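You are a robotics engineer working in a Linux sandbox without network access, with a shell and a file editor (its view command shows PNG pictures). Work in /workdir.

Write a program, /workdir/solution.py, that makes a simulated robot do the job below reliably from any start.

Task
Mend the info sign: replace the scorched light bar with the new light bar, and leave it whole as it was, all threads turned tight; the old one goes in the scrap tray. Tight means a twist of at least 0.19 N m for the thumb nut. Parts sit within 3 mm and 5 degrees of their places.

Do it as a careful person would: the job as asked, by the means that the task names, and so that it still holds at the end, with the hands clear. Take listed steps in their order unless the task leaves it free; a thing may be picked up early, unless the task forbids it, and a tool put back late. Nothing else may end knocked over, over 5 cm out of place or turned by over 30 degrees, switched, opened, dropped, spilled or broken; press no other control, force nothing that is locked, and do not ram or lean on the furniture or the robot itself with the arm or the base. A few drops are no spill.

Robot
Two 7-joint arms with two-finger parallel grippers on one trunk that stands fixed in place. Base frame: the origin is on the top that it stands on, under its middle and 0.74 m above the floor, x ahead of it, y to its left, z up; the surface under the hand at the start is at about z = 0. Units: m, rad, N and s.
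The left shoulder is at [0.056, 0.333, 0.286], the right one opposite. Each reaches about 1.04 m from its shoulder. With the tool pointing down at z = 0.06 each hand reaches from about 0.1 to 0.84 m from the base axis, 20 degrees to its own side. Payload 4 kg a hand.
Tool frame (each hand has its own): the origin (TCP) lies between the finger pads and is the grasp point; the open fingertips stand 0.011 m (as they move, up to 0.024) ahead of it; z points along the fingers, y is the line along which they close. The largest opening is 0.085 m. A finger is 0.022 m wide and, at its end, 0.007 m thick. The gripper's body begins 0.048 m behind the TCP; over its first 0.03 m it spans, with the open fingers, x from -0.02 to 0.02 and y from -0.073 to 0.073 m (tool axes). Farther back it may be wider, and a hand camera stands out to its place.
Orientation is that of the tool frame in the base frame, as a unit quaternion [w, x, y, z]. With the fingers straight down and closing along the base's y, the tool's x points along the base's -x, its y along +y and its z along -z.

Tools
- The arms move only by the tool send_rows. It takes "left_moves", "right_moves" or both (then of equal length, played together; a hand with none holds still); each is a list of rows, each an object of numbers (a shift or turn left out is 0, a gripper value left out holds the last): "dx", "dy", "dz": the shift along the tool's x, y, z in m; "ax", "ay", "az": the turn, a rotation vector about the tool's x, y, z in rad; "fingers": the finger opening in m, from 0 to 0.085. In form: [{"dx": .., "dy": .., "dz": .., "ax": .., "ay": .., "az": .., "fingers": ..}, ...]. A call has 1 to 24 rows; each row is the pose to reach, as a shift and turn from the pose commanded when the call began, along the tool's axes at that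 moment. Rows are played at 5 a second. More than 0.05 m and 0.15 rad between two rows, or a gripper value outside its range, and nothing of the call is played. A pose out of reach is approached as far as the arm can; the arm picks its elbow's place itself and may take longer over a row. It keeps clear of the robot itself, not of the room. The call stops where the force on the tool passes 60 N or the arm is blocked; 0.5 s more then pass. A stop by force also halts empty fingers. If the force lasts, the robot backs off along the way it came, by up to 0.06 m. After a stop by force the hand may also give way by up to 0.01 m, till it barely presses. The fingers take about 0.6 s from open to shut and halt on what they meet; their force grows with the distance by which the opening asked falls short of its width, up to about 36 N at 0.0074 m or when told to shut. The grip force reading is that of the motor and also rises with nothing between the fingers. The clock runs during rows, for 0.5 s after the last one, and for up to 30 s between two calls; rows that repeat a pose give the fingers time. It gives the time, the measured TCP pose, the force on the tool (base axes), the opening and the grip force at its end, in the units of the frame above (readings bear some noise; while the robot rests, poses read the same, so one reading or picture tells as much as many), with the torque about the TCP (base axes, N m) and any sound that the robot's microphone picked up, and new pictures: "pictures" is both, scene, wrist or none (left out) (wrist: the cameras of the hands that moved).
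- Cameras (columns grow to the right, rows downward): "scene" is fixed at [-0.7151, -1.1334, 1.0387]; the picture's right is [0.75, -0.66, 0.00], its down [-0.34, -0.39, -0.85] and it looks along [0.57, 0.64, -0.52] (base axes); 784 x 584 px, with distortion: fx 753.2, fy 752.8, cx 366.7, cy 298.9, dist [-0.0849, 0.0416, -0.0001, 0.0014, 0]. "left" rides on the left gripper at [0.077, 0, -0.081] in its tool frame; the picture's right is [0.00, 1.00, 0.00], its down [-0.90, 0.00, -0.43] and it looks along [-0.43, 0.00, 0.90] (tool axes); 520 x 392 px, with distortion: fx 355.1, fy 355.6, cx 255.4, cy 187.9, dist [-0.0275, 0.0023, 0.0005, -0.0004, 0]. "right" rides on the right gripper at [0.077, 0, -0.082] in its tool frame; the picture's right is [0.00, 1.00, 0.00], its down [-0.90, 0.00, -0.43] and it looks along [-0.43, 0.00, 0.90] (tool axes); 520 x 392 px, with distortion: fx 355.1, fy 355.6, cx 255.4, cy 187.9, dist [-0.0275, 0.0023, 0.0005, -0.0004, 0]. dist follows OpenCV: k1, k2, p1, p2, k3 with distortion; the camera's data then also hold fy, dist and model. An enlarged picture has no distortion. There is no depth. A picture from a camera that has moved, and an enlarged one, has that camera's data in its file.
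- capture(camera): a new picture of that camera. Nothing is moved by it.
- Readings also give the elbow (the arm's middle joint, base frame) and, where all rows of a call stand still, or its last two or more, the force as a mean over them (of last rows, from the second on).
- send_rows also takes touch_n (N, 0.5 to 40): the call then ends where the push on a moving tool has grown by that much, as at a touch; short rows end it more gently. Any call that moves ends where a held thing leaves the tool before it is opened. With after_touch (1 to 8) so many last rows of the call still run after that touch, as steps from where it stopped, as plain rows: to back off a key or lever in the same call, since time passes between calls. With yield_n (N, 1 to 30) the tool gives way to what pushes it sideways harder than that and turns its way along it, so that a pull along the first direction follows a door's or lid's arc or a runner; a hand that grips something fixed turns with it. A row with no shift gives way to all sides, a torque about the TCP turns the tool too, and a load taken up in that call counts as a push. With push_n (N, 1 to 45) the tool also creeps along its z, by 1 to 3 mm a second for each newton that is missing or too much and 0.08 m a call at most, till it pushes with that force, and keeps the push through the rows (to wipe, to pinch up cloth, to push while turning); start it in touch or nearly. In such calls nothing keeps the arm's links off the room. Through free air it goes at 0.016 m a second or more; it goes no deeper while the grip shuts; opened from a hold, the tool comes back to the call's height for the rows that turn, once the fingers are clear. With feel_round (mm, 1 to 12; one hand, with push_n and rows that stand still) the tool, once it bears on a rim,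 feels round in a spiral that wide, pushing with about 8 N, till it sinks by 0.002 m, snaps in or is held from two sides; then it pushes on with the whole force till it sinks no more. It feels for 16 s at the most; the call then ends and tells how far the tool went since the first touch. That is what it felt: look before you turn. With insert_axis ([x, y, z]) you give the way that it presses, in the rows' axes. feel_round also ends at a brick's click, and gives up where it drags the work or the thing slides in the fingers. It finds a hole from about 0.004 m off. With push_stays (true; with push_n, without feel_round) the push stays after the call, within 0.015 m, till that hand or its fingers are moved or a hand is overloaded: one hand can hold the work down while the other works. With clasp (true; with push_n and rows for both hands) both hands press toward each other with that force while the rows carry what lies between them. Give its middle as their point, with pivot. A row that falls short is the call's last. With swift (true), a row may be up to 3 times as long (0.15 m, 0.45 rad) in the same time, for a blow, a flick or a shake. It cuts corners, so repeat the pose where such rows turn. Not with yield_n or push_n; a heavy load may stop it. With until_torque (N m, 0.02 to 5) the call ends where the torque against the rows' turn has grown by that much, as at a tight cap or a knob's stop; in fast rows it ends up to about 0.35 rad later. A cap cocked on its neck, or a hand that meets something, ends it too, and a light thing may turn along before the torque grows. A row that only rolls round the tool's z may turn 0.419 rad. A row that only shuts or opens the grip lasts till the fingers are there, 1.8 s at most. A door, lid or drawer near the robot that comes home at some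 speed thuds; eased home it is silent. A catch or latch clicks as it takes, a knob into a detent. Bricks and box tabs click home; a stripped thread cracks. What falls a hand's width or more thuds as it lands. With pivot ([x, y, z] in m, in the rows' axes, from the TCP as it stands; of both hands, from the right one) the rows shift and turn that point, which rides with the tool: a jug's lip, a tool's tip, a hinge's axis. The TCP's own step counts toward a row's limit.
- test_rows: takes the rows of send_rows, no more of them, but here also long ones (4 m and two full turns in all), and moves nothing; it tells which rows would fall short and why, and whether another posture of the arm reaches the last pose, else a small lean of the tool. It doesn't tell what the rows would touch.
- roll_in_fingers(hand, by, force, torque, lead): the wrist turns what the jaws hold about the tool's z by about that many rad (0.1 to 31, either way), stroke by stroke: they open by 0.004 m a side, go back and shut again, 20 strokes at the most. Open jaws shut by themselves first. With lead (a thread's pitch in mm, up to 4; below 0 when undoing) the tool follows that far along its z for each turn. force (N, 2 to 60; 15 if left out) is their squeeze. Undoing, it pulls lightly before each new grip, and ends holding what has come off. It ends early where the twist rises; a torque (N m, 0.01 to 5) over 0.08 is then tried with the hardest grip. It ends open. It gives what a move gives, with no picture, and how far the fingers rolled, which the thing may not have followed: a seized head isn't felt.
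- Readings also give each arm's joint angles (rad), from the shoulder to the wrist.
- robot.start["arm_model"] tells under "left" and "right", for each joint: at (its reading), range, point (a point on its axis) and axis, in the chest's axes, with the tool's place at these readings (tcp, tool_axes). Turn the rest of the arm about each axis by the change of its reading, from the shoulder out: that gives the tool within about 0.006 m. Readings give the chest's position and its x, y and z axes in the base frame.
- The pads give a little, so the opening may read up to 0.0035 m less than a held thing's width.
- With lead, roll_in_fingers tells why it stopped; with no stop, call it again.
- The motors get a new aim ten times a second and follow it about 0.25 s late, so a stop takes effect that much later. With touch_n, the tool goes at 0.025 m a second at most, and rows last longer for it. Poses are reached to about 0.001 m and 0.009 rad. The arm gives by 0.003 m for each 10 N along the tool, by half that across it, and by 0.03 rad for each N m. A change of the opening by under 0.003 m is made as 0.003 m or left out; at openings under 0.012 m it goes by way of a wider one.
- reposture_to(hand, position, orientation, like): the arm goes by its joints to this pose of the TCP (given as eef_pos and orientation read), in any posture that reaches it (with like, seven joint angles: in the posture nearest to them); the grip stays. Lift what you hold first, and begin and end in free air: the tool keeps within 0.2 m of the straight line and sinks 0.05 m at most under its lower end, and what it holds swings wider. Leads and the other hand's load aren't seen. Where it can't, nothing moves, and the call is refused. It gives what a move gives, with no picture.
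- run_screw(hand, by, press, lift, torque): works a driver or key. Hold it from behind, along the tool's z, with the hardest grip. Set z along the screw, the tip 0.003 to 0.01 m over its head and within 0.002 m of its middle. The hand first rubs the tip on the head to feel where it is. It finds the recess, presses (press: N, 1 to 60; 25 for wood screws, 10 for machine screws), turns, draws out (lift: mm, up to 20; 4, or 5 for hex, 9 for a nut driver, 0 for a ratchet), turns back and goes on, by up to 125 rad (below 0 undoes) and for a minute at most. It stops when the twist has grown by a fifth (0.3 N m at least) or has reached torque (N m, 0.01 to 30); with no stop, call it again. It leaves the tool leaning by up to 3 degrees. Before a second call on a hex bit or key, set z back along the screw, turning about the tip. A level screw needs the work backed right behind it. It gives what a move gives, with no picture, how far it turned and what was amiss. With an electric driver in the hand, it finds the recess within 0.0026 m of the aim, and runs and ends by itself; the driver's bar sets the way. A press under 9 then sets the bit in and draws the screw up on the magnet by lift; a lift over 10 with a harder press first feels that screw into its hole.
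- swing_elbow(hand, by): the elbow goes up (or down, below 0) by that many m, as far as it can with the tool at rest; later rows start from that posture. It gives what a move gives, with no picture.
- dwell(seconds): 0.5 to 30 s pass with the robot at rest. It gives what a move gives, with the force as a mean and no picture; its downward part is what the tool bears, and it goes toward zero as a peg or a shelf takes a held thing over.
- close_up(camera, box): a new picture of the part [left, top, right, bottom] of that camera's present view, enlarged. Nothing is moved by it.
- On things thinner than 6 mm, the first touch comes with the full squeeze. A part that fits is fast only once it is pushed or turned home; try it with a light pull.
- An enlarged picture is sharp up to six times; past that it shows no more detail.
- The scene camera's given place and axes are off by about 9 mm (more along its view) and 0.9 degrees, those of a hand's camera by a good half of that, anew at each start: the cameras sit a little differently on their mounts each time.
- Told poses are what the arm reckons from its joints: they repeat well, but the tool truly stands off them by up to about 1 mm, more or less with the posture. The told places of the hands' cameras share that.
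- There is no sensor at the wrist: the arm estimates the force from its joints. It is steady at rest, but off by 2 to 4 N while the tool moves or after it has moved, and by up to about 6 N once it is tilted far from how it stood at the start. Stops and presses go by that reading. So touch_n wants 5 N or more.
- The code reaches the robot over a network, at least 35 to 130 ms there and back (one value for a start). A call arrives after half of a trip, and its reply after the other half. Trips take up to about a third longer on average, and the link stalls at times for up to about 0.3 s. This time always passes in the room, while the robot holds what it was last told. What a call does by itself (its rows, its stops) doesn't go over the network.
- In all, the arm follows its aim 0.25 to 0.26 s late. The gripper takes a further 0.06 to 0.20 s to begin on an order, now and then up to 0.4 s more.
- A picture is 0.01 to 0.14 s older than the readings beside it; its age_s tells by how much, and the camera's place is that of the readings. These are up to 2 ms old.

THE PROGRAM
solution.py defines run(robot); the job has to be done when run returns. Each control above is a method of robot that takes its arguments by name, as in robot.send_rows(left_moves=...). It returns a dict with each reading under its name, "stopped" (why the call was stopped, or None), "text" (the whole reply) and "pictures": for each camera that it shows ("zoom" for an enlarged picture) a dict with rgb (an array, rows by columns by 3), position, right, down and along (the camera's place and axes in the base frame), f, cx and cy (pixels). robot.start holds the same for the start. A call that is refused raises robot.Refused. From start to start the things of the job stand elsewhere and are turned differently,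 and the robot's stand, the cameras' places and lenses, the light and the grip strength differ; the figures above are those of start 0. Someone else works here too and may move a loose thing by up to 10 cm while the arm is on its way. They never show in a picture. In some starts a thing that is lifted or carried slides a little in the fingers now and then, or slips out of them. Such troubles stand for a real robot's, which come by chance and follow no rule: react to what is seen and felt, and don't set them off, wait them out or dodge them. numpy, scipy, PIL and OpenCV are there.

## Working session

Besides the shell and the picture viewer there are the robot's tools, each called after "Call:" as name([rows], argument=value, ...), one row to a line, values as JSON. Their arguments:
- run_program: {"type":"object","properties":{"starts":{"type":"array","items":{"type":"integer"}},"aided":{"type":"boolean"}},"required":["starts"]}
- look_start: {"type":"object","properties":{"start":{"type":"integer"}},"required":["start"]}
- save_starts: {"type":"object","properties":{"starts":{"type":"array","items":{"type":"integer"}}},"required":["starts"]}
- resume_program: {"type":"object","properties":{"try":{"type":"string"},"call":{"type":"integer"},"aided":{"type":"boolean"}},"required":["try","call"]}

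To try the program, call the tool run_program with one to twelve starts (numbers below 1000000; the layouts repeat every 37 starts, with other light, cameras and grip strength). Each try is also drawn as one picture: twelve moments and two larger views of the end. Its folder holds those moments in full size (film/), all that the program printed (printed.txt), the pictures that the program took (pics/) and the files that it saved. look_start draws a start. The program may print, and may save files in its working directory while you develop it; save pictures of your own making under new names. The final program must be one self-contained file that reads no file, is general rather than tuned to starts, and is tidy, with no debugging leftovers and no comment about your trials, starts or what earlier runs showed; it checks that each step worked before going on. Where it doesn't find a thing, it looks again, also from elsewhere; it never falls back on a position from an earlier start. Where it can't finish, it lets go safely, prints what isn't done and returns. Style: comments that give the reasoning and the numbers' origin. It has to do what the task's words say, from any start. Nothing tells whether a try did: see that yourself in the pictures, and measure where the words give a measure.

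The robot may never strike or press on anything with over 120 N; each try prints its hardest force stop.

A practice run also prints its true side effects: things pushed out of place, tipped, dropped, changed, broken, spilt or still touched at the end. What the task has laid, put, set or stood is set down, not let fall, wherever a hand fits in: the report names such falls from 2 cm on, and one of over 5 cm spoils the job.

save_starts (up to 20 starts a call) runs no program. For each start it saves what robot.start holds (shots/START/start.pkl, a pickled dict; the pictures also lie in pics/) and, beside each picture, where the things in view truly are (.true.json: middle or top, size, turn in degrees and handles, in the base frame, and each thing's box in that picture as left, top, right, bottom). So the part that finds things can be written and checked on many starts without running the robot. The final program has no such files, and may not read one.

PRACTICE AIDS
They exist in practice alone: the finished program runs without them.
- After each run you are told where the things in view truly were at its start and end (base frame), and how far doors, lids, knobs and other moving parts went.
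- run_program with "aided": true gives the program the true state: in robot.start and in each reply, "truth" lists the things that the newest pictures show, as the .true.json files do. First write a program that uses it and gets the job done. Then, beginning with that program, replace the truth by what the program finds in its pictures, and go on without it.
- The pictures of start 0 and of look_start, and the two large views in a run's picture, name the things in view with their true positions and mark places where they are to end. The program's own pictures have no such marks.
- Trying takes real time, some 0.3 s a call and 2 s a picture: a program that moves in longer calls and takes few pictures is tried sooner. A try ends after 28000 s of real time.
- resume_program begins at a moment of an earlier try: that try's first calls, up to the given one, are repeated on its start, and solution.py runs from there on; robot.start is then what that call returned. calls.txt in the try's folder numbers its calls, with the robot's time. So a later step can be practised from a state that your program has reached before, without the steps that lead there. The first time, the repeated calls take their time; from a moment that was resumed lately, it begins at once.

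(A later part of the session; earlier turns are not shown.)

```bash
cd /workdir && sed -n 730,1010p src/e_job.py
```

```text
    def fit_in(self, part):
        """Puts a part in its seat, if it isn't there yet, and checks how it sits."""
        if part.inside is None:
            seats = [part.seat] + [part.seat @ level(0, 0, 0, np.pi)] * (part.shape is NEW_BAR)
            arm, hold, goal = self.choose_or_stage(part, self.sign.pose @ np.array(seats), care=4)
            seat = inverse(self.sign.pose) @ goal
            self.look_at_seat(arm, goal @ hold)
            self.pick(arm, part, hold)
            self.lower(arm, seat, self.sign)
            self.ease_in(arm)
            views = self.let_go(arm, part.gape)
        else:
            # One view shows both the part and the sign, so the arm's own error drops out.
            seat, part.rest, views = part.inside, None, self.look_at(part.pose[:3, 3], 0.15)
        part.inside = None
        self.measure(self.sign, views)
        self.measure(part, views)
        inside = inverse(self.sign.pose) @ part.pose
        if not lies_at(part.shape, inside, seat):
            raise Trouble(f"the {part.name} doesn't sit in its seat")
        part.inside = relevel(inside, seat[2, 3])

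    # ---- the nuts

    def best_strokes(self, nut, sign_pose):
        """The cost of the best way to turn a nut: its arm, and the yaws between which the hand rolls.
        Strokes are 4 rad long, or down to 1 rad where the camera would swing into something."""
        options, place = [], apply(sign_pose @ nut.seat, nut.grasps[0][:3, 3])
        for arm in self.arms:
            yaws = arm.bearing(place) + np.sort(arm.side * np.arange(0.5, 5.8, 0.1))
            strain = arm.strain([pointing_down(*place, yaw) for yaw in yaws], nut.gape, lifts=(0, HOVER))
            for steps in (40, 32, 24, 16, 10):
                for first in range(len(yaws) - steps):
                    off_middle = abs(2 * first + steps - len(yaws))
                    cost = strain[first:first + steps + 1].max() + 40 / steps + 0.002 * off_middle
                    options.append((cost, arm, yaws[first], yaws[first + steps]))
        return min(options, key=lambda option: option[0])

    def plan_strokes(self, nut):
        cost, *strokes = self.best_strokes(nut, self.sign.pose)
        if not np.isfinite(cost):
            raise Trouble("no hand has room to turn the nut")
        return strokes

    def choose_berth(self):
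        """The sign stays where it is, unless a nut stands so near to the robot that no hand turns it
        well. Then it is drawn aside by half of the 5 cm that anything may be moved."""
        def cost(pose):
            return max(self.best_strokes(nut, pose)[0] for nut in self.nuts)

        def is_free(pose):
            foot = apply(pose, HOUSING.edges[:, :3] * (1, 1, 0) + 0.01 * UP)
            return self.room.gaps(foot, (self.tray, self.new_bar)).min() > 0.005

        if cost(self.sign.pose) < 2.2:    # comfortable strokes of 2 rad, or long ones with some strain
            return self.sign.pose
        aside = [shifted(self.sign.pose, (*shift, 0)) for shift in circle(0.025)[:-1:9]]
        return min([self.sign.pose, *filter(is_free, aside)], key=cost)

    def make_room(self):
        """Draws the sign to its berth by the face's stem, and keeps a place free for the frame."""
        if length((self.berth - self.sign.pose)[:2, 3]) > 0.01:
            cost, arm, hold, _ = self.choose(self.face, [self.berth @ self.face.inside])
            if not np.isfinite(cost):
                raise Trouble("no hand can draw the sign aside")
            self.close_in(arm, self.face, hold)
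            start, arm.pressed = arm.pose, True
            for _ in range(2):    # the drag holds the hand back by up to 1 cm, which a second pull makes up
                arm.slide(shifted(start, (self.berth - self.sign.pose)[:3, 3]), 0.003)
            self.move_sign(shifted(self.sign.pose, (arm.pose - start)[:3, 3]))
            self.measure(self.sign, self.let_go(arm, self.face.gape))
        self.lay_by = Thing(FRAME, self.choose_spot(self.frame)[2])

    def hold_at(self, nut, yaw):
        """The upright grasp of a nut with which the hand has a given yaw."""
        return inverse(nut.pose) @ level(*nut.pose[:3, 3], yaw) @ nut.grasps[0]

    def regrip(self, arm, nut, back):
        """Lets go of the nut, rolls back, and takes it again."""
        rows = roll(back)
        arm.send([{"fingers": nut.gape}] + rows + [rows[-1], {**rows[-1], "fingers": 0.0}])
        if abs(arm.opening - nut.width) > 0.003:
            nut.inside, nut.lost = None, True
            raise Trouble("the nut is no longer on its stud")

    def is_loose(self, arm):
        """A pull of 2.5 mm takes about 8 N from the arm's give if the thread still holds."""
        before = arm.force[2]
        arm.send([{"dz": -0.0025}] * 2)
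        if before - arm.force[2] < 3.5:
            return True
        arm.send([{"dz": 0.0025}])
        return False

    def unscrew(self, nut):
        """Turns a nut off stroke by stroke, rising with its thread, and sets it down."""
        if nut.inside is None:
            return self.take_out(nut)
        arm, low, high = self.plan_strokes(nut)
        sweep = high - low
        left = PITCH * THREAD_TURNS - (nut.inside - nut.seat)[2, 3]    # the way to the thread's end
        self.close_in(arm, nut, self.hold_at(nut, low))
        while left > -4 * PITCH:    # the fingers may slip on it for a while, but not for four turns
            rise = PITCH * sweep / (2 * np.pi)
            arm.send(roll(-sweep, -np.clip(left, 0, rise)))
            left -= rise
            nut.inside = raised(nut.seat, PITCH * THREAD_TURNS - max(left, 0))
            hold = inverse(arm.pose) @ self.sign.pose @ nut.inside
            if left < 0 and self.is_loose(arm):
                nut.pose = arm.pose @ hold
                self.lift(arm, nut)
                return self.park_load(arm)
            self.regrip(arm, nut, sweep)
        nut.lost = True
        raise Trouble("the nut doesn't come off")

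    def start_thread(self, arm, nut, low, high):
        """Sets a nut on its stud and turns it by one stroke under a light push. It may have slid in
        the fingers, so its height doesn't tell whether it only stands on the stud's tip; a pull does."""
        def takes():
            arm.send(roll(high - low), push_n=6)
            arm.settle()
            return not self.is_loose(arm)

        seats = self.sign.pose @ nut.seat @ np.array([level(0, 0, 0, yaw) for yaw in np.arange(8) * np.pi / 4])
        _, hold, _ = self.choose_or_stage(nut, seats, [arm])
        self.pick(arm, nut, hold)
        yaw = high - yaw_of(hold @ inverse(nut.grasps[0])) - yaw_of(self.sign.pose)
        self.lower(arm, nut.seat @ level(0, 0, 0, yaw), self.sign)
        if not takes():
            arm.send(roll(low - high))
            arm.send([{}] * 3, push_n=5, feel_round=3)
            if not takes():
                raise Trouble("the nut's thread hasn't taken")
        arm.load, nut.inside = None, raised(nut.seat, PITCH * (THREAD_TURNS - (high - low) / (2 * np.pi)))
        self.move_sign(self.sign.pose)
        arm.grip(nut.gape)
        arm.slide(nut.pose @ self.hold_at(nut, low))

    def twist_borne(self, arm, nut, back):
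        """Rolls back, takes the nut, and turns it on until the fingers slip. They twist hardest as
        they climb off one of its twelve flats, so the turn spans more than one flat. The joints'
        friction offsets the readings, so these are compared with those of a free roll."""
        def readings(count, step):
            for _ in range(count):
                arm.send([{"az": step}])
                yield arm.torque[2]

        arm.send([{"fingers": nut.gape}] + roll(-back))
        free = list(readings(4, 0.06))
        arm.grip(0)
        return np.mean(sorted(readings(8, 0.09))[-2:]) - np.mean(free)

    def run_down(self, arm, nut, low, high):
        """Turns a nut down its thread until it is tight, and returns the twist that it bore. Fingers
        that are whirling when the nut lands can jam on it, so they go slowly from 1 rad before that."""
        def rolled():
            """How far the hand is from the beginning of its stroke."""
            return wrap((high + low) / 2 - yaw_of(arm.pose @ inverse(nut.grasps[0]))) + (high - low) / 2

        left = 2 * np.pi * (nut.inside - nut.seat)[2, 3] / PITCH    # in rad
        while left > -2 * np.pi * 3:    # it may have sat higher than it looked, but not by three turns
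            self.regrip(arm, nut, -rolled())
            sweep, step = (high - low, ROLL_STEP) if left > high - low + 1 else (min(high - low, 2.3), 0.1)
            room = max(arm.pose[2, 3] - (self.sign.pose @ nut.seat @ nut.grasps[0])[2, 3], 0)
            # The joints' friction reads as up to 0.3 N m, and the fingers slip at about 0.6 N m.
            stopped = arm.send(roll(sweep, min(PITCH * sweep / (2 * np.pi), room), step), until_torque=0.4)
            left -= rolled()
            if stopped or left < 0:
                twist = self.twist_borne(arm, nut, rolled())
                if twist > TIGHT:
                    return twist
                left -= rolled()
        raise Trouble("the nut doesn't get tight")

    def screw_on(self, nut):
        """Screws a nut tight and sees that it sits. One that an earlier try has left on its stud is
        turned on if it is nearly down; if not, it may be cocked, and is taken off first."""
        arm, low, high = self.plan_strokes(nut)
        if nut.inside is not None and (nut.inside - nut.seat)[2, 3] > SEATED:
            self.unscrew(nut)
        if nut.inside is None:
            self.start_thread(arm, nut, low, high)
        else:
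            self.close_in(arm, nut, self.hold_at(nut, high))
        nut.lost = True    # until it is seen to bear on the frame
        twist = self.run_down(arm, nut, low, high)
        nut.inside = nut.seat
        views = self.let_go(arm, nut.gape)
        self.measure(self.sign, views)
        found = self.refit(nut, views, LYING * (1, 1, 5, 1, 1, 1), nut.pose)
        if found.support < 0.6 or not lies_at(NUT, found.pose, nut.pose):
            raise Trouble("the nut doesn't bear on the frame")
        nut.lost = False
        print(f"A thumb nut is tight: it bore {twist:.2f} N m.")

    # ---- the whole

    def free_hands(self):
        """Sets down what is held. Empty fingers open only a little until they are clear of things."""
        for arm in self.arms:
            if arm.load:
                self.park_load(arm)
            elif arm.opening < OPEN - 0.005:
                arm.grip(min(arm.opening + 0.008, OPEN))
                arm.rise()
                arm.grip(OPEN)

    def recover(self, part):
        """Finds a part if it is lost, and sets it upright. In the tray it may lie as it fell."""
        for _ in range(TRIES):
            if part.lost:
                self.find(part)
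            if tilt_of(part.pose) < TUMBLED or (part is self.old_bar and self.in_tray(part)):
                return
            (self.turn_nut if part.shape is NUT else self.turn_bar)(part)
        raise Trouble(f"the {part.name} can't be set upright")

    def take_stock(self):
        """Brings about the state from which a step begins: hands empty, all things found and upright."""
        for thing in (self.sign, self.tray):
            if thing.lost:
                self.find(thing)
        self.free_hands()
        for part in self.parts:
            self.recover(part)

    def carry_out(self, step):
        """Tries a step until it works or the tries are used up; returns whether it worked."""
        for _ in range(TRIES):
            try:
                if step != self.get_bearings:
                    self.take_stock()
                step()
                return True
            except SETBACKS as setback:
                print(f"Setback: {setback}.")
        return False

    def withdraw(self):
        for arm in self.arms:
            arm.rest()

    def give_up(self):
        for step in (self.free_hands, self.withdraw):
            try:
                step()
            except SETBACKS as setback:
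                print(f"While giving up: {setback}.")

    def steps(self):
        """The steps in their order, each with the words by which it is reported if it is left undone."""
        do = functools.partial
        return [("find the things", self.get_bearings),
                ("make room for the work", self.make_room),
                *[("take off a thumb nut", do(self.unscrew, nut)) for nut in self.nuts],
                ("take off the frame", do(self.take_out, self.frame)),
                ("take out the face", do(self.take_out, self.face)),
                ("find the scorched bar", self.tell_bars_apart),
                ("put the scorched bar in the tray", self.scrap),
                ("fit the new bar", do(self.fit_in, self.new_bar)),
                *[("check a good bar", do(self.fit_in, bar)) for bar in self.good_bars],
                ("fit the face", do(self.fit_in, self.face)),
                ("fit the frame", do(self.fit_in, self.frame)),
                *[("screw a thumb nut tight", do(self.screw_on, nut)) for nut in self.nuts],
                ("clear the hands", self.withdraw)]


def run(robot):
    job = Job(robot)
    steps = job.steps()
    for index, (_, step) in enumerate(steps):
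        if not job.carry_out(step):
            job.give_up()
            print("Not done: " + "; ".join(name for name, _ in steps[index:]) + ".")
            return
    print("The sign is mended.")
```

```bash
cd /workdir && cat src/d_arm.py
```

```text
# ---------------------------------------------------------------- the arms
# Lengths and limits are those of the robot's arm model. The right arm mirrors the left one.

SHOULDER = np.array([0.06, 0.33, 0.286])
UPPER_ARM, FOREARM, HAND = 0.4208, 0.3144, 0.3095
CRANK = 0.012           # the upper arm lies this far beside the shoulder and the forearm
JOINT_ENDS = np.array([3.054, 2.199, 3.054, 2.531, 3.054, 2.042, 3.054])
OPEN = 0.085            # the largest opening
CRUISE = 0.085          # things are carried this high: the sign with its nuts stands 0.061 high
DIP = 0.017             # how far a swing by the joints may sink under that, which leaves 7 mm
SHORTFALL = 0.004       # fingers that touch something this near to their aim still get a grip
ROLL_STEP = 0.41        # the most that a row may roll round the tool's z
ROW_KEYS = ("dx", "dy", "dz", "ax", "ay", "az")


class Trouble(Exception):
    """Something went otherwise than planned. The step is looked at afresh and tried again."""


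# Reckoning on a blank picture or an empty choice fails with one of the other two. That too must end
# in another try or in letting go safely.
SETBACKS = (Trouble, ValueError, cv2.error)


def pointing_down(x, y, z, yaw, tilt=0.0):
    """A tool pose whose camera looks along `yaw`. A tilt above zero leans the wrist that way too,
    which lifts the camera."""
    return level(x, y, z, yaw) @ motion(turn=(0, np.pi + tilt, 0))


def aimed_at(point, height, yaw, tilt):
    """The tool pose, at a height, whose camera has a point in the middle of its picture."""
    tool = pointing_down(0, 0, height, yaw, tilt)
    eye, ray = apply(tool, (0.077, 0, -0.082)), tool[:3, :3] @ (-0.43, 0, 0.90)    # as it is mounted
    return shifted(tool, point - eye - ray * (point[2] - eye[2]) / ray[2])


def turns(axis, angles):
    return Rotation.from_rotvec(np.outer(angles, np.eye(3)[axis])).as_matrix()


def gap_to_line(points, start, end):
    way = end - start
    share = np.sum((points - start) * way, -1) / np.sum(way * way, -1)
    return length(points - start - np.clip(share, 0, 1)[..., None] * way)


def hand_balls(opening):
    """Balls (x, y, z in the tool's frame, radius) that stand for fingers, knuckles, wrist, camera."""
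    tip = finger_reach(opening) - 0.004
    half = [(x, opening / 2 + 0.004, tip, 0.004) for x in (-0.007, 0.007)]
    half += [(0, opening / 2 + 0.006, tip - 0.025, 0.011), (0, 0.03 + 0.27 * opening, -0.062, 0.024)]
    wrist = [(0, 0, -back, 0.05) for back in (0.11, 0.17, 0.24, HAND)]
    return np.r_[half, np.multiply(half, (1, -1, 1, 1)), wrist, [(0.08, 0, -0.095, 0.035)]]


class Room:
    """What the arms keep clear of, besides each other."""

    # The arms' columns, and the foot and pole of the mast between them: two ends and a radius. The
    # robot itself keeps a wider berth round the upper part of a column.
    POSTS = [(SHOULDER * (1, side, low), SHOULDER * (1, side, 1), radius)
             for side in (1, -1) for low, radius in ((0, 0.055), (0.5, 0.078))] + [
        (np.zeros(3), 0.09 * UP, 0.07), (0.09 * UP, np.array([-0.15, 0, 0.9]), 0.04)]

    def __init__(self):
        self.leaflet = None

    def lowest_flight(self):
        """Until it is known where the leaflet stands, everything passes over its top."""
        return CRUISE - DIP if self.leaflet else SHEET_TOP + 0.04

    def gaps(self, points, things=()):
        """The distance from each point to the posts, the leaflet and some things on the bench."""
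        gaps = np.min([gap_to_line(points, *ends) - radius for *ends, radius in self.POSTS], 0)
        if self.leaflet:
            x, y, z = np.moveaxis(apply(inverse(self.leaflet.pose), points), -1, 0)
            before = (z * SHEET_LEAN - y * SHEET_TOP) / np.hypot(SHEET_LEAN, SHEET_TOP)
            outside = np.max([abs(x) - SHEET_WIDTH / 2, before, y - SHEET_FOOT, z - SHEET_TOP], 0)
            gaps = np.minimum(gaps, outside - 0.01)
        low = points[..., 2] < 0.15
        for thing in things:
            gaps[low] = np.minimum(gaps[low], thing.gaps(points[low]))
        return gaps


class Arm:
    """One arm with its hand and camera. The robot keeps an arm clear of itself but not of the room,
    so postures are worked out here and checked before they are asked for."""

    def __init__(self, robot, name, room):
        self.robot, self.name, self.room = robot, name, room
        self.side = 1 if name == "left" else -1
        self.mirror = np.diag([1.0, self.side, 1.0, 1.0])
        self.shoulder = SHOULDER * (1, self.side, 1)
        self.camera, self.other = Camera(), None
        self.resting = self.postures(pointing_down(0.2, self.side * 0.62, 0.45, -self.side * np.pi / 2))[0]
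        self.load, self.hold = None, None    # the part in the fingers, and its pose in the tool's frame
        self.shunned = []                    # poses that it failed to get to
        self.pressed = False                 # whether a push or drag has taken its aim off the tool
        self.read(robot.start)

    def read(self, reply):
        w, x, y, z = reply[self.name + "_orientation"]
        self.pose = motion(reply[self.name + "_eef_pos"], Rotation.from_quat([x, y, z, w]).as_rotvec())
        self.joints = np.array(reply[self.name + "_joint angles"])
        self.force = np.array(reply[self.name + "_contact_force"])
        self.torque = np.array(reply[self.name + "_wrist_torque"])
        self.opening = reply[self.name + "_grip_width"]
        if self.load:
            self.load.pose = self.pose @ self.hold

    def bearing(self, point):
        """The direction in which a point lies from the shoulder."""
        x, y = point[:2] - self.shoulder[:2]
        return np.arctan2(y, x)

    # ---- reckoning

    def postures(self, tools):
        """Joint angles that reach some tool poses with the elbow straight up."""
        tools = self.mirror @ np.reshape(tools, (-1, 4, 4)) @ self.mirror
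        out = tools[:, :3, 3] - HAND * tools[:, :3, 2] - SHOULDER
        bearing = np.arctan2(out[:, 1], out[:, 0])
        bend = np.arccos(np.clip((length(out) ** 2 - UPPER_ARM ** 2 - FOREARM ** 2)
                                 / (2 * UPPER_ARM * FOREARM), -1, 1))
        lean = (np.arctan2(length(out[:, :2]), out[:, 2])
                - np.arctan2(FOREARM * np.sin(bend), UPPER_ARM + FOREARM * np.cos(bend)))
        wrist = turns(1, -lean - bend) @ turns(2, -bearing) @ tools[:, :3, :3]
        sign = np.where(wrist[:, 0, 2] < 0, -1, 1)    # of two ways, the one that rolls the forearm less
        return np.c_[-bearing, lean, 0 * lean, bend,
                     np.arctan2(sign * wrist[:, 1, 2], sign * wrist[:, 0, 2]),
                     sign * np.arccos(np.clip(wrist[:, 2, 2], -1, 1)),
                     np.arctan2(-sign * wrist[:, 2, 1], sign * wrist[:, 2, 0])]

    def chain(self, joints):
        """Elbows, wrists and tool poses at some joint angles."""
        q = np.reshape(joints, (-1, 7)).T
        upper = turns(2, -q[0]) @ turns(1, q[1])
        fore = upper @ turns(2, q[2]) @ turns(1, q[3])
        elbows = SHOULDER + upper @ (0, CRANK, UPPER_ARM)
        wrists = elbows + fore @ (0, -CRANK, FOREARM)
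        tools = np.tile(np.eye(4), (len(elbows), 1, 1))
        tools[:, :3, :3] = fore @ turns(2, q[4]) @ turns(1, q[5]) @ turns(2, q[6] - np.pi)
        tools[:, :3, 3] = wrists + HAND * tools[:, :3, 2]
        return elbows @ self.mirror[:3, :3], wrists @ self.mirror[:3, :3], self.mirror @ tools @ self.mirror

    def clearance(self, joints, balls, other_joints, things=(), floor=-np.inf):
        """For each posture, the least gap between anything else and the forearm or balls that ride
        with the tool."""
        elbows, wrists, tools = self.chain(joints)
        points = np.einsum("nij,mj->nmi", tools[:, :3, :3], balls[:, :3]) + tools[:, None, :3, 3]
        own = np.minimum(gap_to_line(points, self.shoulder, elbows[:, None]) - 0.05, points[..., 2] - floor)
        points = np.concatenate([points, np.linspace(elbows, wrists, 5, axis=1)], 1)
        elbow, wrist, tool = (place[0] for place in self.other.chain(other_joints))
        limbs = [(self.other.shoulder, elbow, 0.075), (elbow, wrist, 0.06), (wrist, tool[:3, 3], 0.12)]
        gaps = np.min([self.room.gaps(points, things)]
                      + [gap_to_line(points, *ends) - radius for *ends, radius in limbs], 0)
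        return np.minimum(np.min(own - balls[:, 3], 1), np.min(gaps - np.r_[balls[:, 3], [0.045] * 5], 1))

    def strain(self, tools, opening, things=(), lifts=(0,)):
        """How awkward it is to be at each tool pose and at some heights straight over it: 0 for
        comfortable, about 1 at a joint's end or next to an obstacle, infinite for impossible.
        Comfort means 0.35 rad and 2 cm to spare; the last 0.06 rad are left for corrections."""
        tools, balls = np.reshape(tools, (-1, 4, 4)), hand_balls(opening)
        total, first = np.zeros(len(tools)), self.postures(tools)
        floor = np.where(balls[:, 3] > 0.02, 0, -np.inf)    # only the fingers come close to the bench
        for lift in lifts:
            able = np.flatnonzero(np.isfinite(total))
            if not len(able):
                break
            joints = self.postures(raised(tools[able], lift))
            spare = np.minimum(np.min(JOINT_ENDS - abs(joints), 1), (joints[:, 3] - 0.15) / 2)
            spare[np.max(abs(joints - first[able]), 1) > 1.2] = 0    # the wrist would have to flip
            gap = np.full(len(able), -1.0)
            if np.any(spare > 0.06):
                gap[spare > 0.06] = self.clearance(joints[spare > 0.06], balls, self.other.resting, things, floor)
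            cost = (np.maximum(1 - spare / 0.35, 0) ** 2 + np.maximum(1 - gap / 0.02, 0) ** 2
                    + 0.5 * np.maximum(1 - abs(joints[:, 5]) / 0.35, 0) ** 2)    # a straight wrist
            total[able] = np.maximum(total[able], np.where(gap > 0, cost, np.inf))
        for pose in self.shunned:
            total += 2 * (length(tools[:, :2, 3] - pose[:2, 3]) < 0.05) * (tools[:, :3, 0] @ pose[:3, 0] > 0.9)
        return total

    def effort(self, tools):
        """The longest way that a joint has to go to each tool pose, in rad."""
        return np.max(abs(self.postures(tools) - self.joints), 1)

    def route(self, goal):
        """The shortest clear chain of postures to a pose, by up to two stops in the open."""
        stops = [self.joints, self.postures(goal)[0]]
        for near, far, swing, reach, height in itertools.product(
                stops[:2], stops[:2], (0, -0.35, 0.35), (0.32, 0.5), (0.14, 0.22, 0.33, 0.48)):
            ahead = self.postures(pointing_down(*self.shoulder[:2] + (reach, 0), height, 0))[0]
            stops.append(np.r_[near[0] + swing, ahead[1:6], far[6]])
        over_ends = self.postures([raised(end, height) for end in (self.pose, goal) for height in (0.08, 0.2)])
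        stops += [joints for joints in over_ends if np.all(abs(joints) < JOINT_ENDS - 0.05) and joints[3] > 0.2]
        balls, floor = hand_balls(self.opening), self.room.lowest_flight()
        if self.load:
            corners = apply(self.hold, self.load.shape.corners())
            balls = np.r_[balls, np.c_[corners, np.zeros(len(corners))]]

        def least_gap(joints):
            return self.clearance(joints, balls, self.other.joints, floor=floor).min()

        enough = min(0.01, least_gap(stops[:2]) - 0.003)
        clear = functools.cache(lambda a, b: least_gap(np.linspace(stops[a], stops[b], 40)) > enough)

        def distance(way):
            return sum(length(stops[a] - stops[b]) for a, b in zip(way, way[1:]))

        for count in range(3):
            ways = [(0, *between, 1) for between in itertools.permutations(range(2, len(stops)), count)]
            for way in sorted(ways, key=distance):
                if all(map(clear, way, way[1:])):
                    return [stops[index] for index in way]
        self.fail(goal, "finds no clear way")

    # ---- moving

    def command(self, call, **arguments):
        """Makes a call that moves this arm, and returns why it was stopped or refused, if it was."""
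        try:
            reply = call(**arguments)
        except self.robot.Refused as refusal:
            return str(refusal)
        self.read(reply)
        if self.load and self.opening < self.load.width - 0.005:    # the pads give by 3.5 mm at most
            part, self.load = self.load, None
            part.lost = True
            raise Trouble(f"the {part.name} slipped out of the fingers")
        return reply["stopped"]

    def send(self, rows, **options):
        self.pressed |= "push_n" in options
        return self.command(self.robot.send_rows, **{self.name + "_moves": rows}, **options)

    def reposture(self, tool, joints):
        """Goes by the joints to a tool pose, in the posture nearest to the given one."""
        self.pressed = False
        x, y, z, w = Rotation.from_matrix(tool[:3, :3]).as_quat().tolist()
        return self.command(self.robot.reposture_to, hand=self.name, position=tool[:3, 3].tolist(),
                            orientation=[w, x, y, z], like=joints.tolist())

    def settle(self):
        """A push leaves the aim some mm beside the tool, and rows count from the aim. Going to where
        the tool already is brings the two together."""
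        if self.pressed:
            self.reposture(self.pose, self.joints)

    def grip(self, opening):
        if abs(opening - self.opening) > 0.002:
            self.send([{"fingers": float(opening)}])

    def slide(self, goal, step=0.04, **options):
        """Goes straight to a pose. Returns True if a touch or a stop ended the move before that.
        The rows keep under the robot's limits: 0.05 m and 0.15 rad each, and 24 to a call."""
        while True:
            way = step_between(self.pose, goal)
            count = int(max(length(way[:3]) / step, length(way[3:]) / 0.13)) + 1
            rows = [dict(zip(ROW_KEYS, (way * k / count).tolist())) for k in range(1, min(count, 24) + 1)]
            if self.send(rows, **options):
                return True
            if count <= 24:
                if not self.pressed:
                    self.check_arrival(goal)
                return False

    def check_arrival(self, goal):
        """Rows that fall short aren't reported as a stop. The limits are some five times the
        arm's usual miss."""
        miss = step_between(self.pose, goal)
        if length(miss[:3]) > 0.006 or length(miss[3:]) > 0.05:
            self.fail(goal, "fell short of its aim")

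    def fail(self, goal, how):
        """Notes a pose that wasn't reached, so that the next try prefers another."""
        self.shunned.append(goal)
        raise Trouble(f"the {self.name} arm {how}")

    def approach(self, goal, step=0.04):
        """Goes straight to a pose, slowly enough to stop at anything that is in the way. The force
        that counts as a touch is twice the error of its reading."""
        if self.slide(goal, step, touch_n=8) and length(self.pose[:3, 3] - goal[:3, 3]) > SHORTFALL:
            self.fail(goal, "met something on its way")

    def lowest_point(self):
        balls = hand_balls(self.opening)
        lowest = np.min(apply(self.pose, balls[:, :3])[:, 2] - balls[:, 3])
        if self.load:
            lowest = min(lowest, apply(self.load.pose, self.load.shape.corners())[:, 2].min())
        return lowest

    def rise(self):
        """Goes straight up until the hand and its load are clear of all that lies on the bench."""
        lacking = self.room.lowest_flight() + DIP - self.lowest_point()
        if lacking > 0.005:
            self.slide(raised(self.pose, lacking))

    def travel(self, goal):
        """Goes to a pose in the open, and arrives with the elbow up."""
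        self.rise()
        if abs(self.joints[2]) > 0.3:    # long rolls swing the elbow out, and the way back would dip
            self.command(self.robot.swing_elbow, hand=self.name, by=0.3)
        stops = self.route(goal)
        for start, end in zip(stops, stops[1:]):
            # Wide swings are made in parts, or the tool would stray too far from the straight line.
            count = int(np.max(abs(end - start) / (1.2, 1.2, 2.5, 2.5, 1.5, 0.8, 2.5))) + 1
            for joints in np.linspace(start, end, count + 1)[1:]:
                if self.reposture(self.chain(joints)[2][0], joints):
                    self.fail(goal, "couldn't go its way")
        self.check_arrival(goal)

    def rest(self):
        """Waits high up on its own side, where it is out of the other arm's way."""
        goal = self.chain(np.r_[self.resting[:6], np.clip(self.joints[6], -2, 2)])[2][0]
        if length(self.pose[:3, 3] - goal[:3, 3]) > 0.02:
            self.travel(goal)

    def look(self):
        picture = self.robot.capture(camera=self.name)["pictures"][self.name]
        return View(picture, self.camera, self.pose, self.opening)


def roll(angle, sink=0.0, step=ROLL_STEP):
    """Rows that roll the tool round its z, while it goes `sink` along it."""
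    count = int(abs(angle) / step) + 1
    return [{"az": float(angle * k / count), "dz": float(sink * k / count)} for k in range(1, count + 1)]
```

```bash
cd /workdir && cat src/a_geometry.py src/b_shapes.py
```

```text
"""Mends the info sign: swaps its scorched light bar for the new one.

The order of work is the leaflet's: both thumb nuts off, frame off, face out, scorched bar into the
scrap tray, new bar in, face and frame back, both nuts tight.

Each thing has a model of its edges. A search over a map of the bench finds it roughly in the hand
cameras' pictures, and a fit of the edges then gives its pose to about half a millimetre; the closed
sign serves to calibrate the cameras. A part is looked at just before it is gripped, in the fingers,
and after it is let go.

Whatever goes otherwise than planned raises Trouble. The hands are then emptied, what was lost is
searched for and set upright, and the step is tried again.
"""

import functools
import itertools

import cv2
import numpy as np
from scipy.spatial.transform import Rotation

MM = 0.001
DEG = np.pi / 180
UP = np.array([0.0, 0.0, 1.0])


# ---------------------------------------------------------------- geometry
# A pose is a 4 x 4 matrix; lengths are in m, in the base frame unless said otherwise.

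def motion(shift=(0, 0, 0), turn=(0, 0, 0)):
    """The pose that a shift and a rotation vector lead to."""
    pose = np.eye(4)
    pose[:3, :3] = cv2.Rodrigues(np.array(turn, float))[0]
    pose[:3, 3] = shift
    return pose


def level(x, y, z=0.0, yaw=0.0):
    """A pose that is turned round the vertical only."""
    return motion((x, y, z), (0, 0, yaw))


def inverse(pose):
    back = np.eye(4)
    back[:3, :3] = pose[:3, :3].T
    back[:3, 3] = -pose[:3, :3].T @ pose[:3, 3]
    return back


def apply(pose, points):
    return np.asarray(points, float) @ pose[:3, :3].T + pose[:3, 3]


def shifted(pose, by):
    return motion(by) @ pose


def raised(pose, height):
    return shifted(pose, height * UP)


def step_between(start, end):
    """Shift and rotation vector that lead from one pose to another, in the first one's axes."""
    step = inverse(start) @ end
    return np.r_[step[:3, 3], Rotation.from_matrix(step[:3, :3]).as_rotvec()]


def yaw_of(pose):
    return np.arctan2(pose[1, 0] - pose[0, 1], pose[0, 0] + pose[1, 1])


def tilt_of(pose):
    return np.arccos(np.clip(pose[2, 2], -1, 1))


def wrap(angle):
    return (angle + np.pi) % (2 * np.pi) - np.pi


def length(vector):
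    return np.linalg.norm(vector, axis=-1)


# ---------------------------------------------------------------- the parts
# Sizes were measured in the hand cameras' pictures. A part's origin lies under its middle, at
# the height of its underside; x runs along its length, and the dot of the "i" is towards +y.

RED, GREEN, BLUE, WARMTH, REDNESS, BRASS = range(6)    # the channels in which edges are sought

RIM_Z = 0.040           # top of the housing's rim and lugs: the frame lies here
FACE_Z = 0.036          # the face lies in a recess, flush with the rim
SLOT_Z = 0.005          # the bars lie on the housing's floor
SLOT_YS = (-0.046, 0.0, 0.046)
STUD_X, STUD_TOP = 0.145, 0.054    # the threaded studs stand on the housing's lugs
EAR = 0.005             # thickness of the frame's ears, on which the nuts bear
RAIL_Y, RAIL_WIDTH, RAIL_TOP = 0.0785, 0.013, 0.013
NUT_RADIUS, NUT_HEIGHT = 0.0125, 0.016
BAR = np.array([0.18, 0.018, 0.015])    # length, width, height
LED_PITCH = 0.022
LED_XS = (np.arange(8) - 3.5) * LED_PITCH
TRAY_FLOOR, TRAY_TOP = 0.004, 0.028
SHEET_WIDTH, SHEET_TOP = 0.42, 0.265
SHEET_LEAN, SHEET_FOOT = 0.135, 0.195    # how far the leaflet's top and its prop lie behind its foot


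def rectangle(half_x, half_y, x=0.0, y=0.0):
    return np.array([(-1, -1), (1, -1), (1, 1), (-1, 1), (-1, -1)]) * (half_x, half_y) + (x, y)


def circle(radius, x=0.0, y=0.0):
    angles = np.linspace(0, 2 * np.pi, 73)
    return radius * np.c_[np.cos(angles), np.sin(angles)] + (x, y)


def along(path, gap):
    """Evenly spaced points on a path, and its direction at each."""
    path = np.asarray(path, float)
    legs = np.diff(path, axis=0)
    marks = np.r_[0, np.cumsum(length(legs))]
    count = max(1, round(marks[-1] / gap))
    places = (np.arange(count) + 0.5) * marks[-1] / count
    leg = np.searchsorted(marks, places) - 1
    ways = legs[leg] / length(legs[leg])[:, None]
    return path[leg] + ways * (places - marks[leg])[:, None], ways


def outline(path, low, high, channel, sign, gap=0.004):
    """Points along an edge: x, y, outward normal, heights of the wall's foot and top, the channel
    that shows the edge, and whether the inside (left of the path) is higher (+1) or lower in it."""
    points, ways = along(path, gap)
    return np.c_[points, ways[:, 1], -ways[:, 0], np.tile((low, high, channel, sign), (len(points), 1))]


def both_ends(edges):
    """Edges together with their twins, turned by half a turn."""
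    return np.r_[edges, edges * (-1, -1, -1, -1, 1, 1, 1, 1)]


def box(half_x, half_y, low, high, x=0.0, y=0.0):
    return [(x - half_x, y - half_y, low), (x + half_x, y + half_y, high)]


class Shape:
    """What a part looks like: its edges, and boxes that stand for its body. `turn` is the angle
    after which it looks the same again. `freedom` holds a fit back in those of the six directions
    that its edges tell badly, and `slack` widens the tolerance for an outline that is only rough."""

    def __init__(self, edges, boxes, turn=2 * np.pi, freedom=(1, 1, 1, 1, 1, 1), slack=1):
        self.edges = np.vstack([np.zeros((0, 8)), *edges])
        self.boxes = np.array(boxes, float).reshape(-1, 2, 3)
        self.turn, self.freedom, self.slack = turn, np.array(freedom), slack
        self.size = tuple(self.boxes.ravel())

    def at(self, pose):
        """The same shape at a level pose, in which it is turned little or end for end."""
        edges, turn = self.edges.copy(), level(0, 0, 0, yaw_of(pose))[:2, :2]
        edges[:, :2] = edges[:, :2] @ turn.T + pose[:2, 3]
        edges[:, 2:4] = edges[:, 2:4] @ turn.T
        edges[:, 4:6] += pose[2, 3]
        return Shape([edges], np.sort(self.boxes * (*np.sign(np.diag(turn)), 1), 1) + pose[:3, 3])

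    def corners(self):
        return np.array([corner for low, high in self.boxes for corner in itertools.product(*zip(low, high))])

    def __add__(self, other):
        return Shape([self.edges, other.edges], np.r_[self.boxes, other.boxes])

    def seen_from(self, eye):
        """The outline's points, their directions, and their channels and signs. A wall that faces
        the eye is bounded by its foot, one that faces away by its top."""
        edges = self.edges
        facing = np.sum((eye[:2] - edges[:, :2]) * edges[:, 2:4], 1) > 0
        return (np.c_[edges[:, :2], np.where(facing, edges[:, 4], edges[:, 5])],
                np.c_[-edges[:, 3], edges[:, 2], np.zeros(len(edges))], edges[:, 6:])


class Drum(Shape):
    """A convex shape: from any side, its outline is the hull of its two rims."""

    def seen_from(self, eye):
        rims = np.r_[self.edges[:, [0, 1, 4]], self.edges[:, [0, 1, 5]]]
        turned = Rotation.align_vectors([UP], [eye])[0].apply(rims)
        image = turned[:, :2] / (length(eye) - turned[:, 2:])
        hull = cv2.convexHull(image.astype(np.float32), returnPoints=False).ravel()
        points, ways = along(rims[np.r_[hull, hull[0]]], 0.002)
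        return points, ways, np.tile(self.edges[0, 6:], (len(points), 1))


# The frame's corners are bevelled, which shortens its walls by about 0.4 mm at either end.
FRAME = Shape(
    [outline(rectangle(0.1119, 0.0719)[::-1], 0.0005, 0.0127, RED, -1),
     both_ends(outline([(0.125, 0.022), (0.125, 0.085), (-0.125, 0.085), (-0.125, 0.022)],
                       0.0005, 0.0127, RED, -1)),
     both_ends(outline([(0.130, -0.018), (0.160, -0.018), (0.160, 0.018), (0.130, 0.018)],
                       0.0005, 0.0048, RED, -1))],
    [box(0.125, 0.0065, 0, RAIL_TOP, y=y) for y in (-RAIL_Y, RAIL_Y)]
    + [box(0.0065, 0.085, 0, RAIL_TOP, x=x) for x in (-0.1185, 0.1185)]
    + [box(0.0175, 0.018, 0, EAR, x=x) for x in (-0.1425, 0.1425)])
FACE = Shape(
    [outline(circle(0.064), 0.004, 0.004, RED, -1),
     outline(rectangle(0.0108, 0.0298, y=-0.015), 0.004, 0.0215, RED, 1),
     outline(circle(0.0119, y=0.036), 0.004, 0.0215, RED, 1)],
    [box(0.1215, 0.0815, 0, 0.004), box(0.011, 0.030, 0.004, 0.0215, y=-0.015),
     box(0.009, 0.009, 0.004, 0.0215, y=0.036)])
# The nut's top has a chamfer, so its outline lies a little lower. Its edge shifts by a pixel with
# what lies behind it, and one view tells neither its height nor its tilt.
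NUT = Drum([outline(circle(NUT_RADIUS), 0, NUT_HEIGHT - 0.0006, BRASS, 1, gap=0.0015)],
           [box(0.009, 0.009, 0, NUT_HEIGHT)], turn=0, freedom=(1, 1, 0.25, 0.01, 0.01, 0.001), slack=1.5)
SIGN = FRAME.at(level(0, 0, RIM_Z)) + FACE.at(level(0, 0, FACE_Z))
# The housing's bright walls mirror the bench, so its outline is always that of its top.
HOUSING = Shape(
    [both_ends(outline([(0.125, 0.022), (0.125, 0.085), (-0.125, 0.085), (-0.125, 0.022)],
                       RIM_Z, RIM_Z, WARMTH, -1)),
     both_ends(outline([(0.130, -0.018), (0.1596, -0.018), (0.1596, 0.018), (0.130, 0.018)],
                       0.0396, 0.0396, WARMTH, -1))],
    [box(0.003, 0.085, 0, RIM_Z, x=x) for x in (-0.122, 0.122)]
    + [box(0.125, 0.003, 0, RIM_Z, y=y) for y in (-0.082, 0.082)]
    + [box(0.017, 0.018, 0, 0.0396, x=x) for x in (-0.1425, 0.1425)])
CRADLES = Shape(
    [both_ends(outline([(0.070, -0.0126), (0.0936, -0.0126), (0.0936, 0.0126), (0.070, 0.0126),
                        (0.070, 0.0096), (0.0906, 0.0096), (0.0906, -0.0096), (0.070, -0.0096),
                        (0.070, -0.0126)], 0, 0.0075, RED, -1, gap=0.002))],
    [box(0.011, 0.0015, 0, 0.007, x=x, y=y) for x in (-0.082, 0.082) for y in (-0.0111, 0.0111)]
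    + [box(0.0015, 0.0126, 0, 0.007, x=x) for x in (-0.0921, 0.0921)])
# A bar's walls mirror their surroundings, but its white top stands out everywhere.
bar_outline = functools.partial(outline, low=BAR[2], high=BAR[2], channel=BLUE)
bar_shape = functools.partial(Shape, boxes=[box(*BAR[:2] / 2, 0, BAR[2])], turn=np.pi,
                              freedom=(1, 1, 1, 0.05, 1, 1))
NEW_BAR = bar_shape([bar_outline(rectangle(0.0894, 0.0084), sign=1, gap=0.006)]
                    + [bar_outline(rectangle(0.0036, 0.0037, x=x), sign=-1, gap=0.0036) for x in LED_XS])
# Of the scorched bar only the ends are white; the burn lies between them, and the diodes are dark.
OLD_BAR = bar_shape([both_ends(np.vstack([
    bar_outline([(0.066, -0.0085), (0.0897, -0.0085), (0.0897, 0.0085), (0.066, 0.0085)], sign=1),
    bar_outline([(0.075, -0.0037), (0.0806, -0.0037), (0.0806, 0.0037), (0.075, 0.0037)], sign=-1, gap=0.002),
    bar_outline(rectangle(0.0036, 0.0038, x=LED_XS[-2]), sign=-1, gap=0.0036, channel=RED),
    bar_outline([(-0.0715, -0.0035), (-0.067, -0.0057), (-0.0617, -0.0074),
                 (0.0617, -0.0074), (0.067, -0.0057), (0.0715, -0.0035)], sign=-1)]))])
# A bar on its side or back shows bare metal, which is mostly brighter than what lies beside it.
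# Either way it is within 1.5 mm of a square rod. That does for gripping it and for a search from
# afar; a close view needs the true width of the face, less its bevels.
ROD = BAR[1:].mean()
BARE_BAR, *BARE_FACES = [
    bar_shape([outline(rectangle(0.0895, width / 2), height, height, BLUE, 1)], slack=1.5)
    for width, height in ((ROD, ROD), (0.0143, BAR[1]), (0.0173, BAR[2]))]
# The tray narrows under its rim, so the foot of a wall looks higher than it is.
TRAY = Shape([both_ends(outline(side, 0.006, TRAY_TOP - MM, REDNESS, 1, gap=0.005))
              for side in ([(-0.11, -0.0545), (0.11, -0.0545)], [(0.1195, -0.045), (0.1195, 0.045)])],
             [box(0.0015, 0.054, 0, TRAY_TOP - MM, x=x) for x in (-0.118, 0.118)]
             + [box(0.119, 0.0015, 0, TRAY_TOP - MM, y=y) for y in (-0.053, 0.053)],
             turn=np.pi, freedom=(1, 1, 0.005, 0.005, 0.005, 1), slack=2)
# The leaflet is an A3 sheet that leans back towards +y; its origin is the middle of its foot. It is
# brighter than all round it, but only its colour tells its edge from the lines printed on it.
SHEET_EDGES = np.vstack(
    [outline([(-SHEET_WIDTH / 2, 0), (SHEET_WIDTH / 2, 0)], 0, 0, BLUE, 1, gap=0.01),
     outline([(SHEET_WIDTH / 2, SHEET_LEAN), (-SHEET_WIDTH / 2, SHEET_LEAN)], SHEET_TOP, SHEET_TOP,
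             BLUE, 1, gap=0.01)]
    + [outline([(side * SHEET_WIDTH / 2, share * SHEET_LEAN + side * y) for y in (-MM, MM)],
               share * SHEET_TOP, share * SHEET_TOP, BLUE, 1)
       for side in (-1, 1) for share in np.linspace(0.02, 0.98, 25)])
LEAFLET = Shape([SHEET_EDGES, [(*edge[:6], WARMTH, -1) for edge in SHEET_EDGES]], [], slack=2)
```

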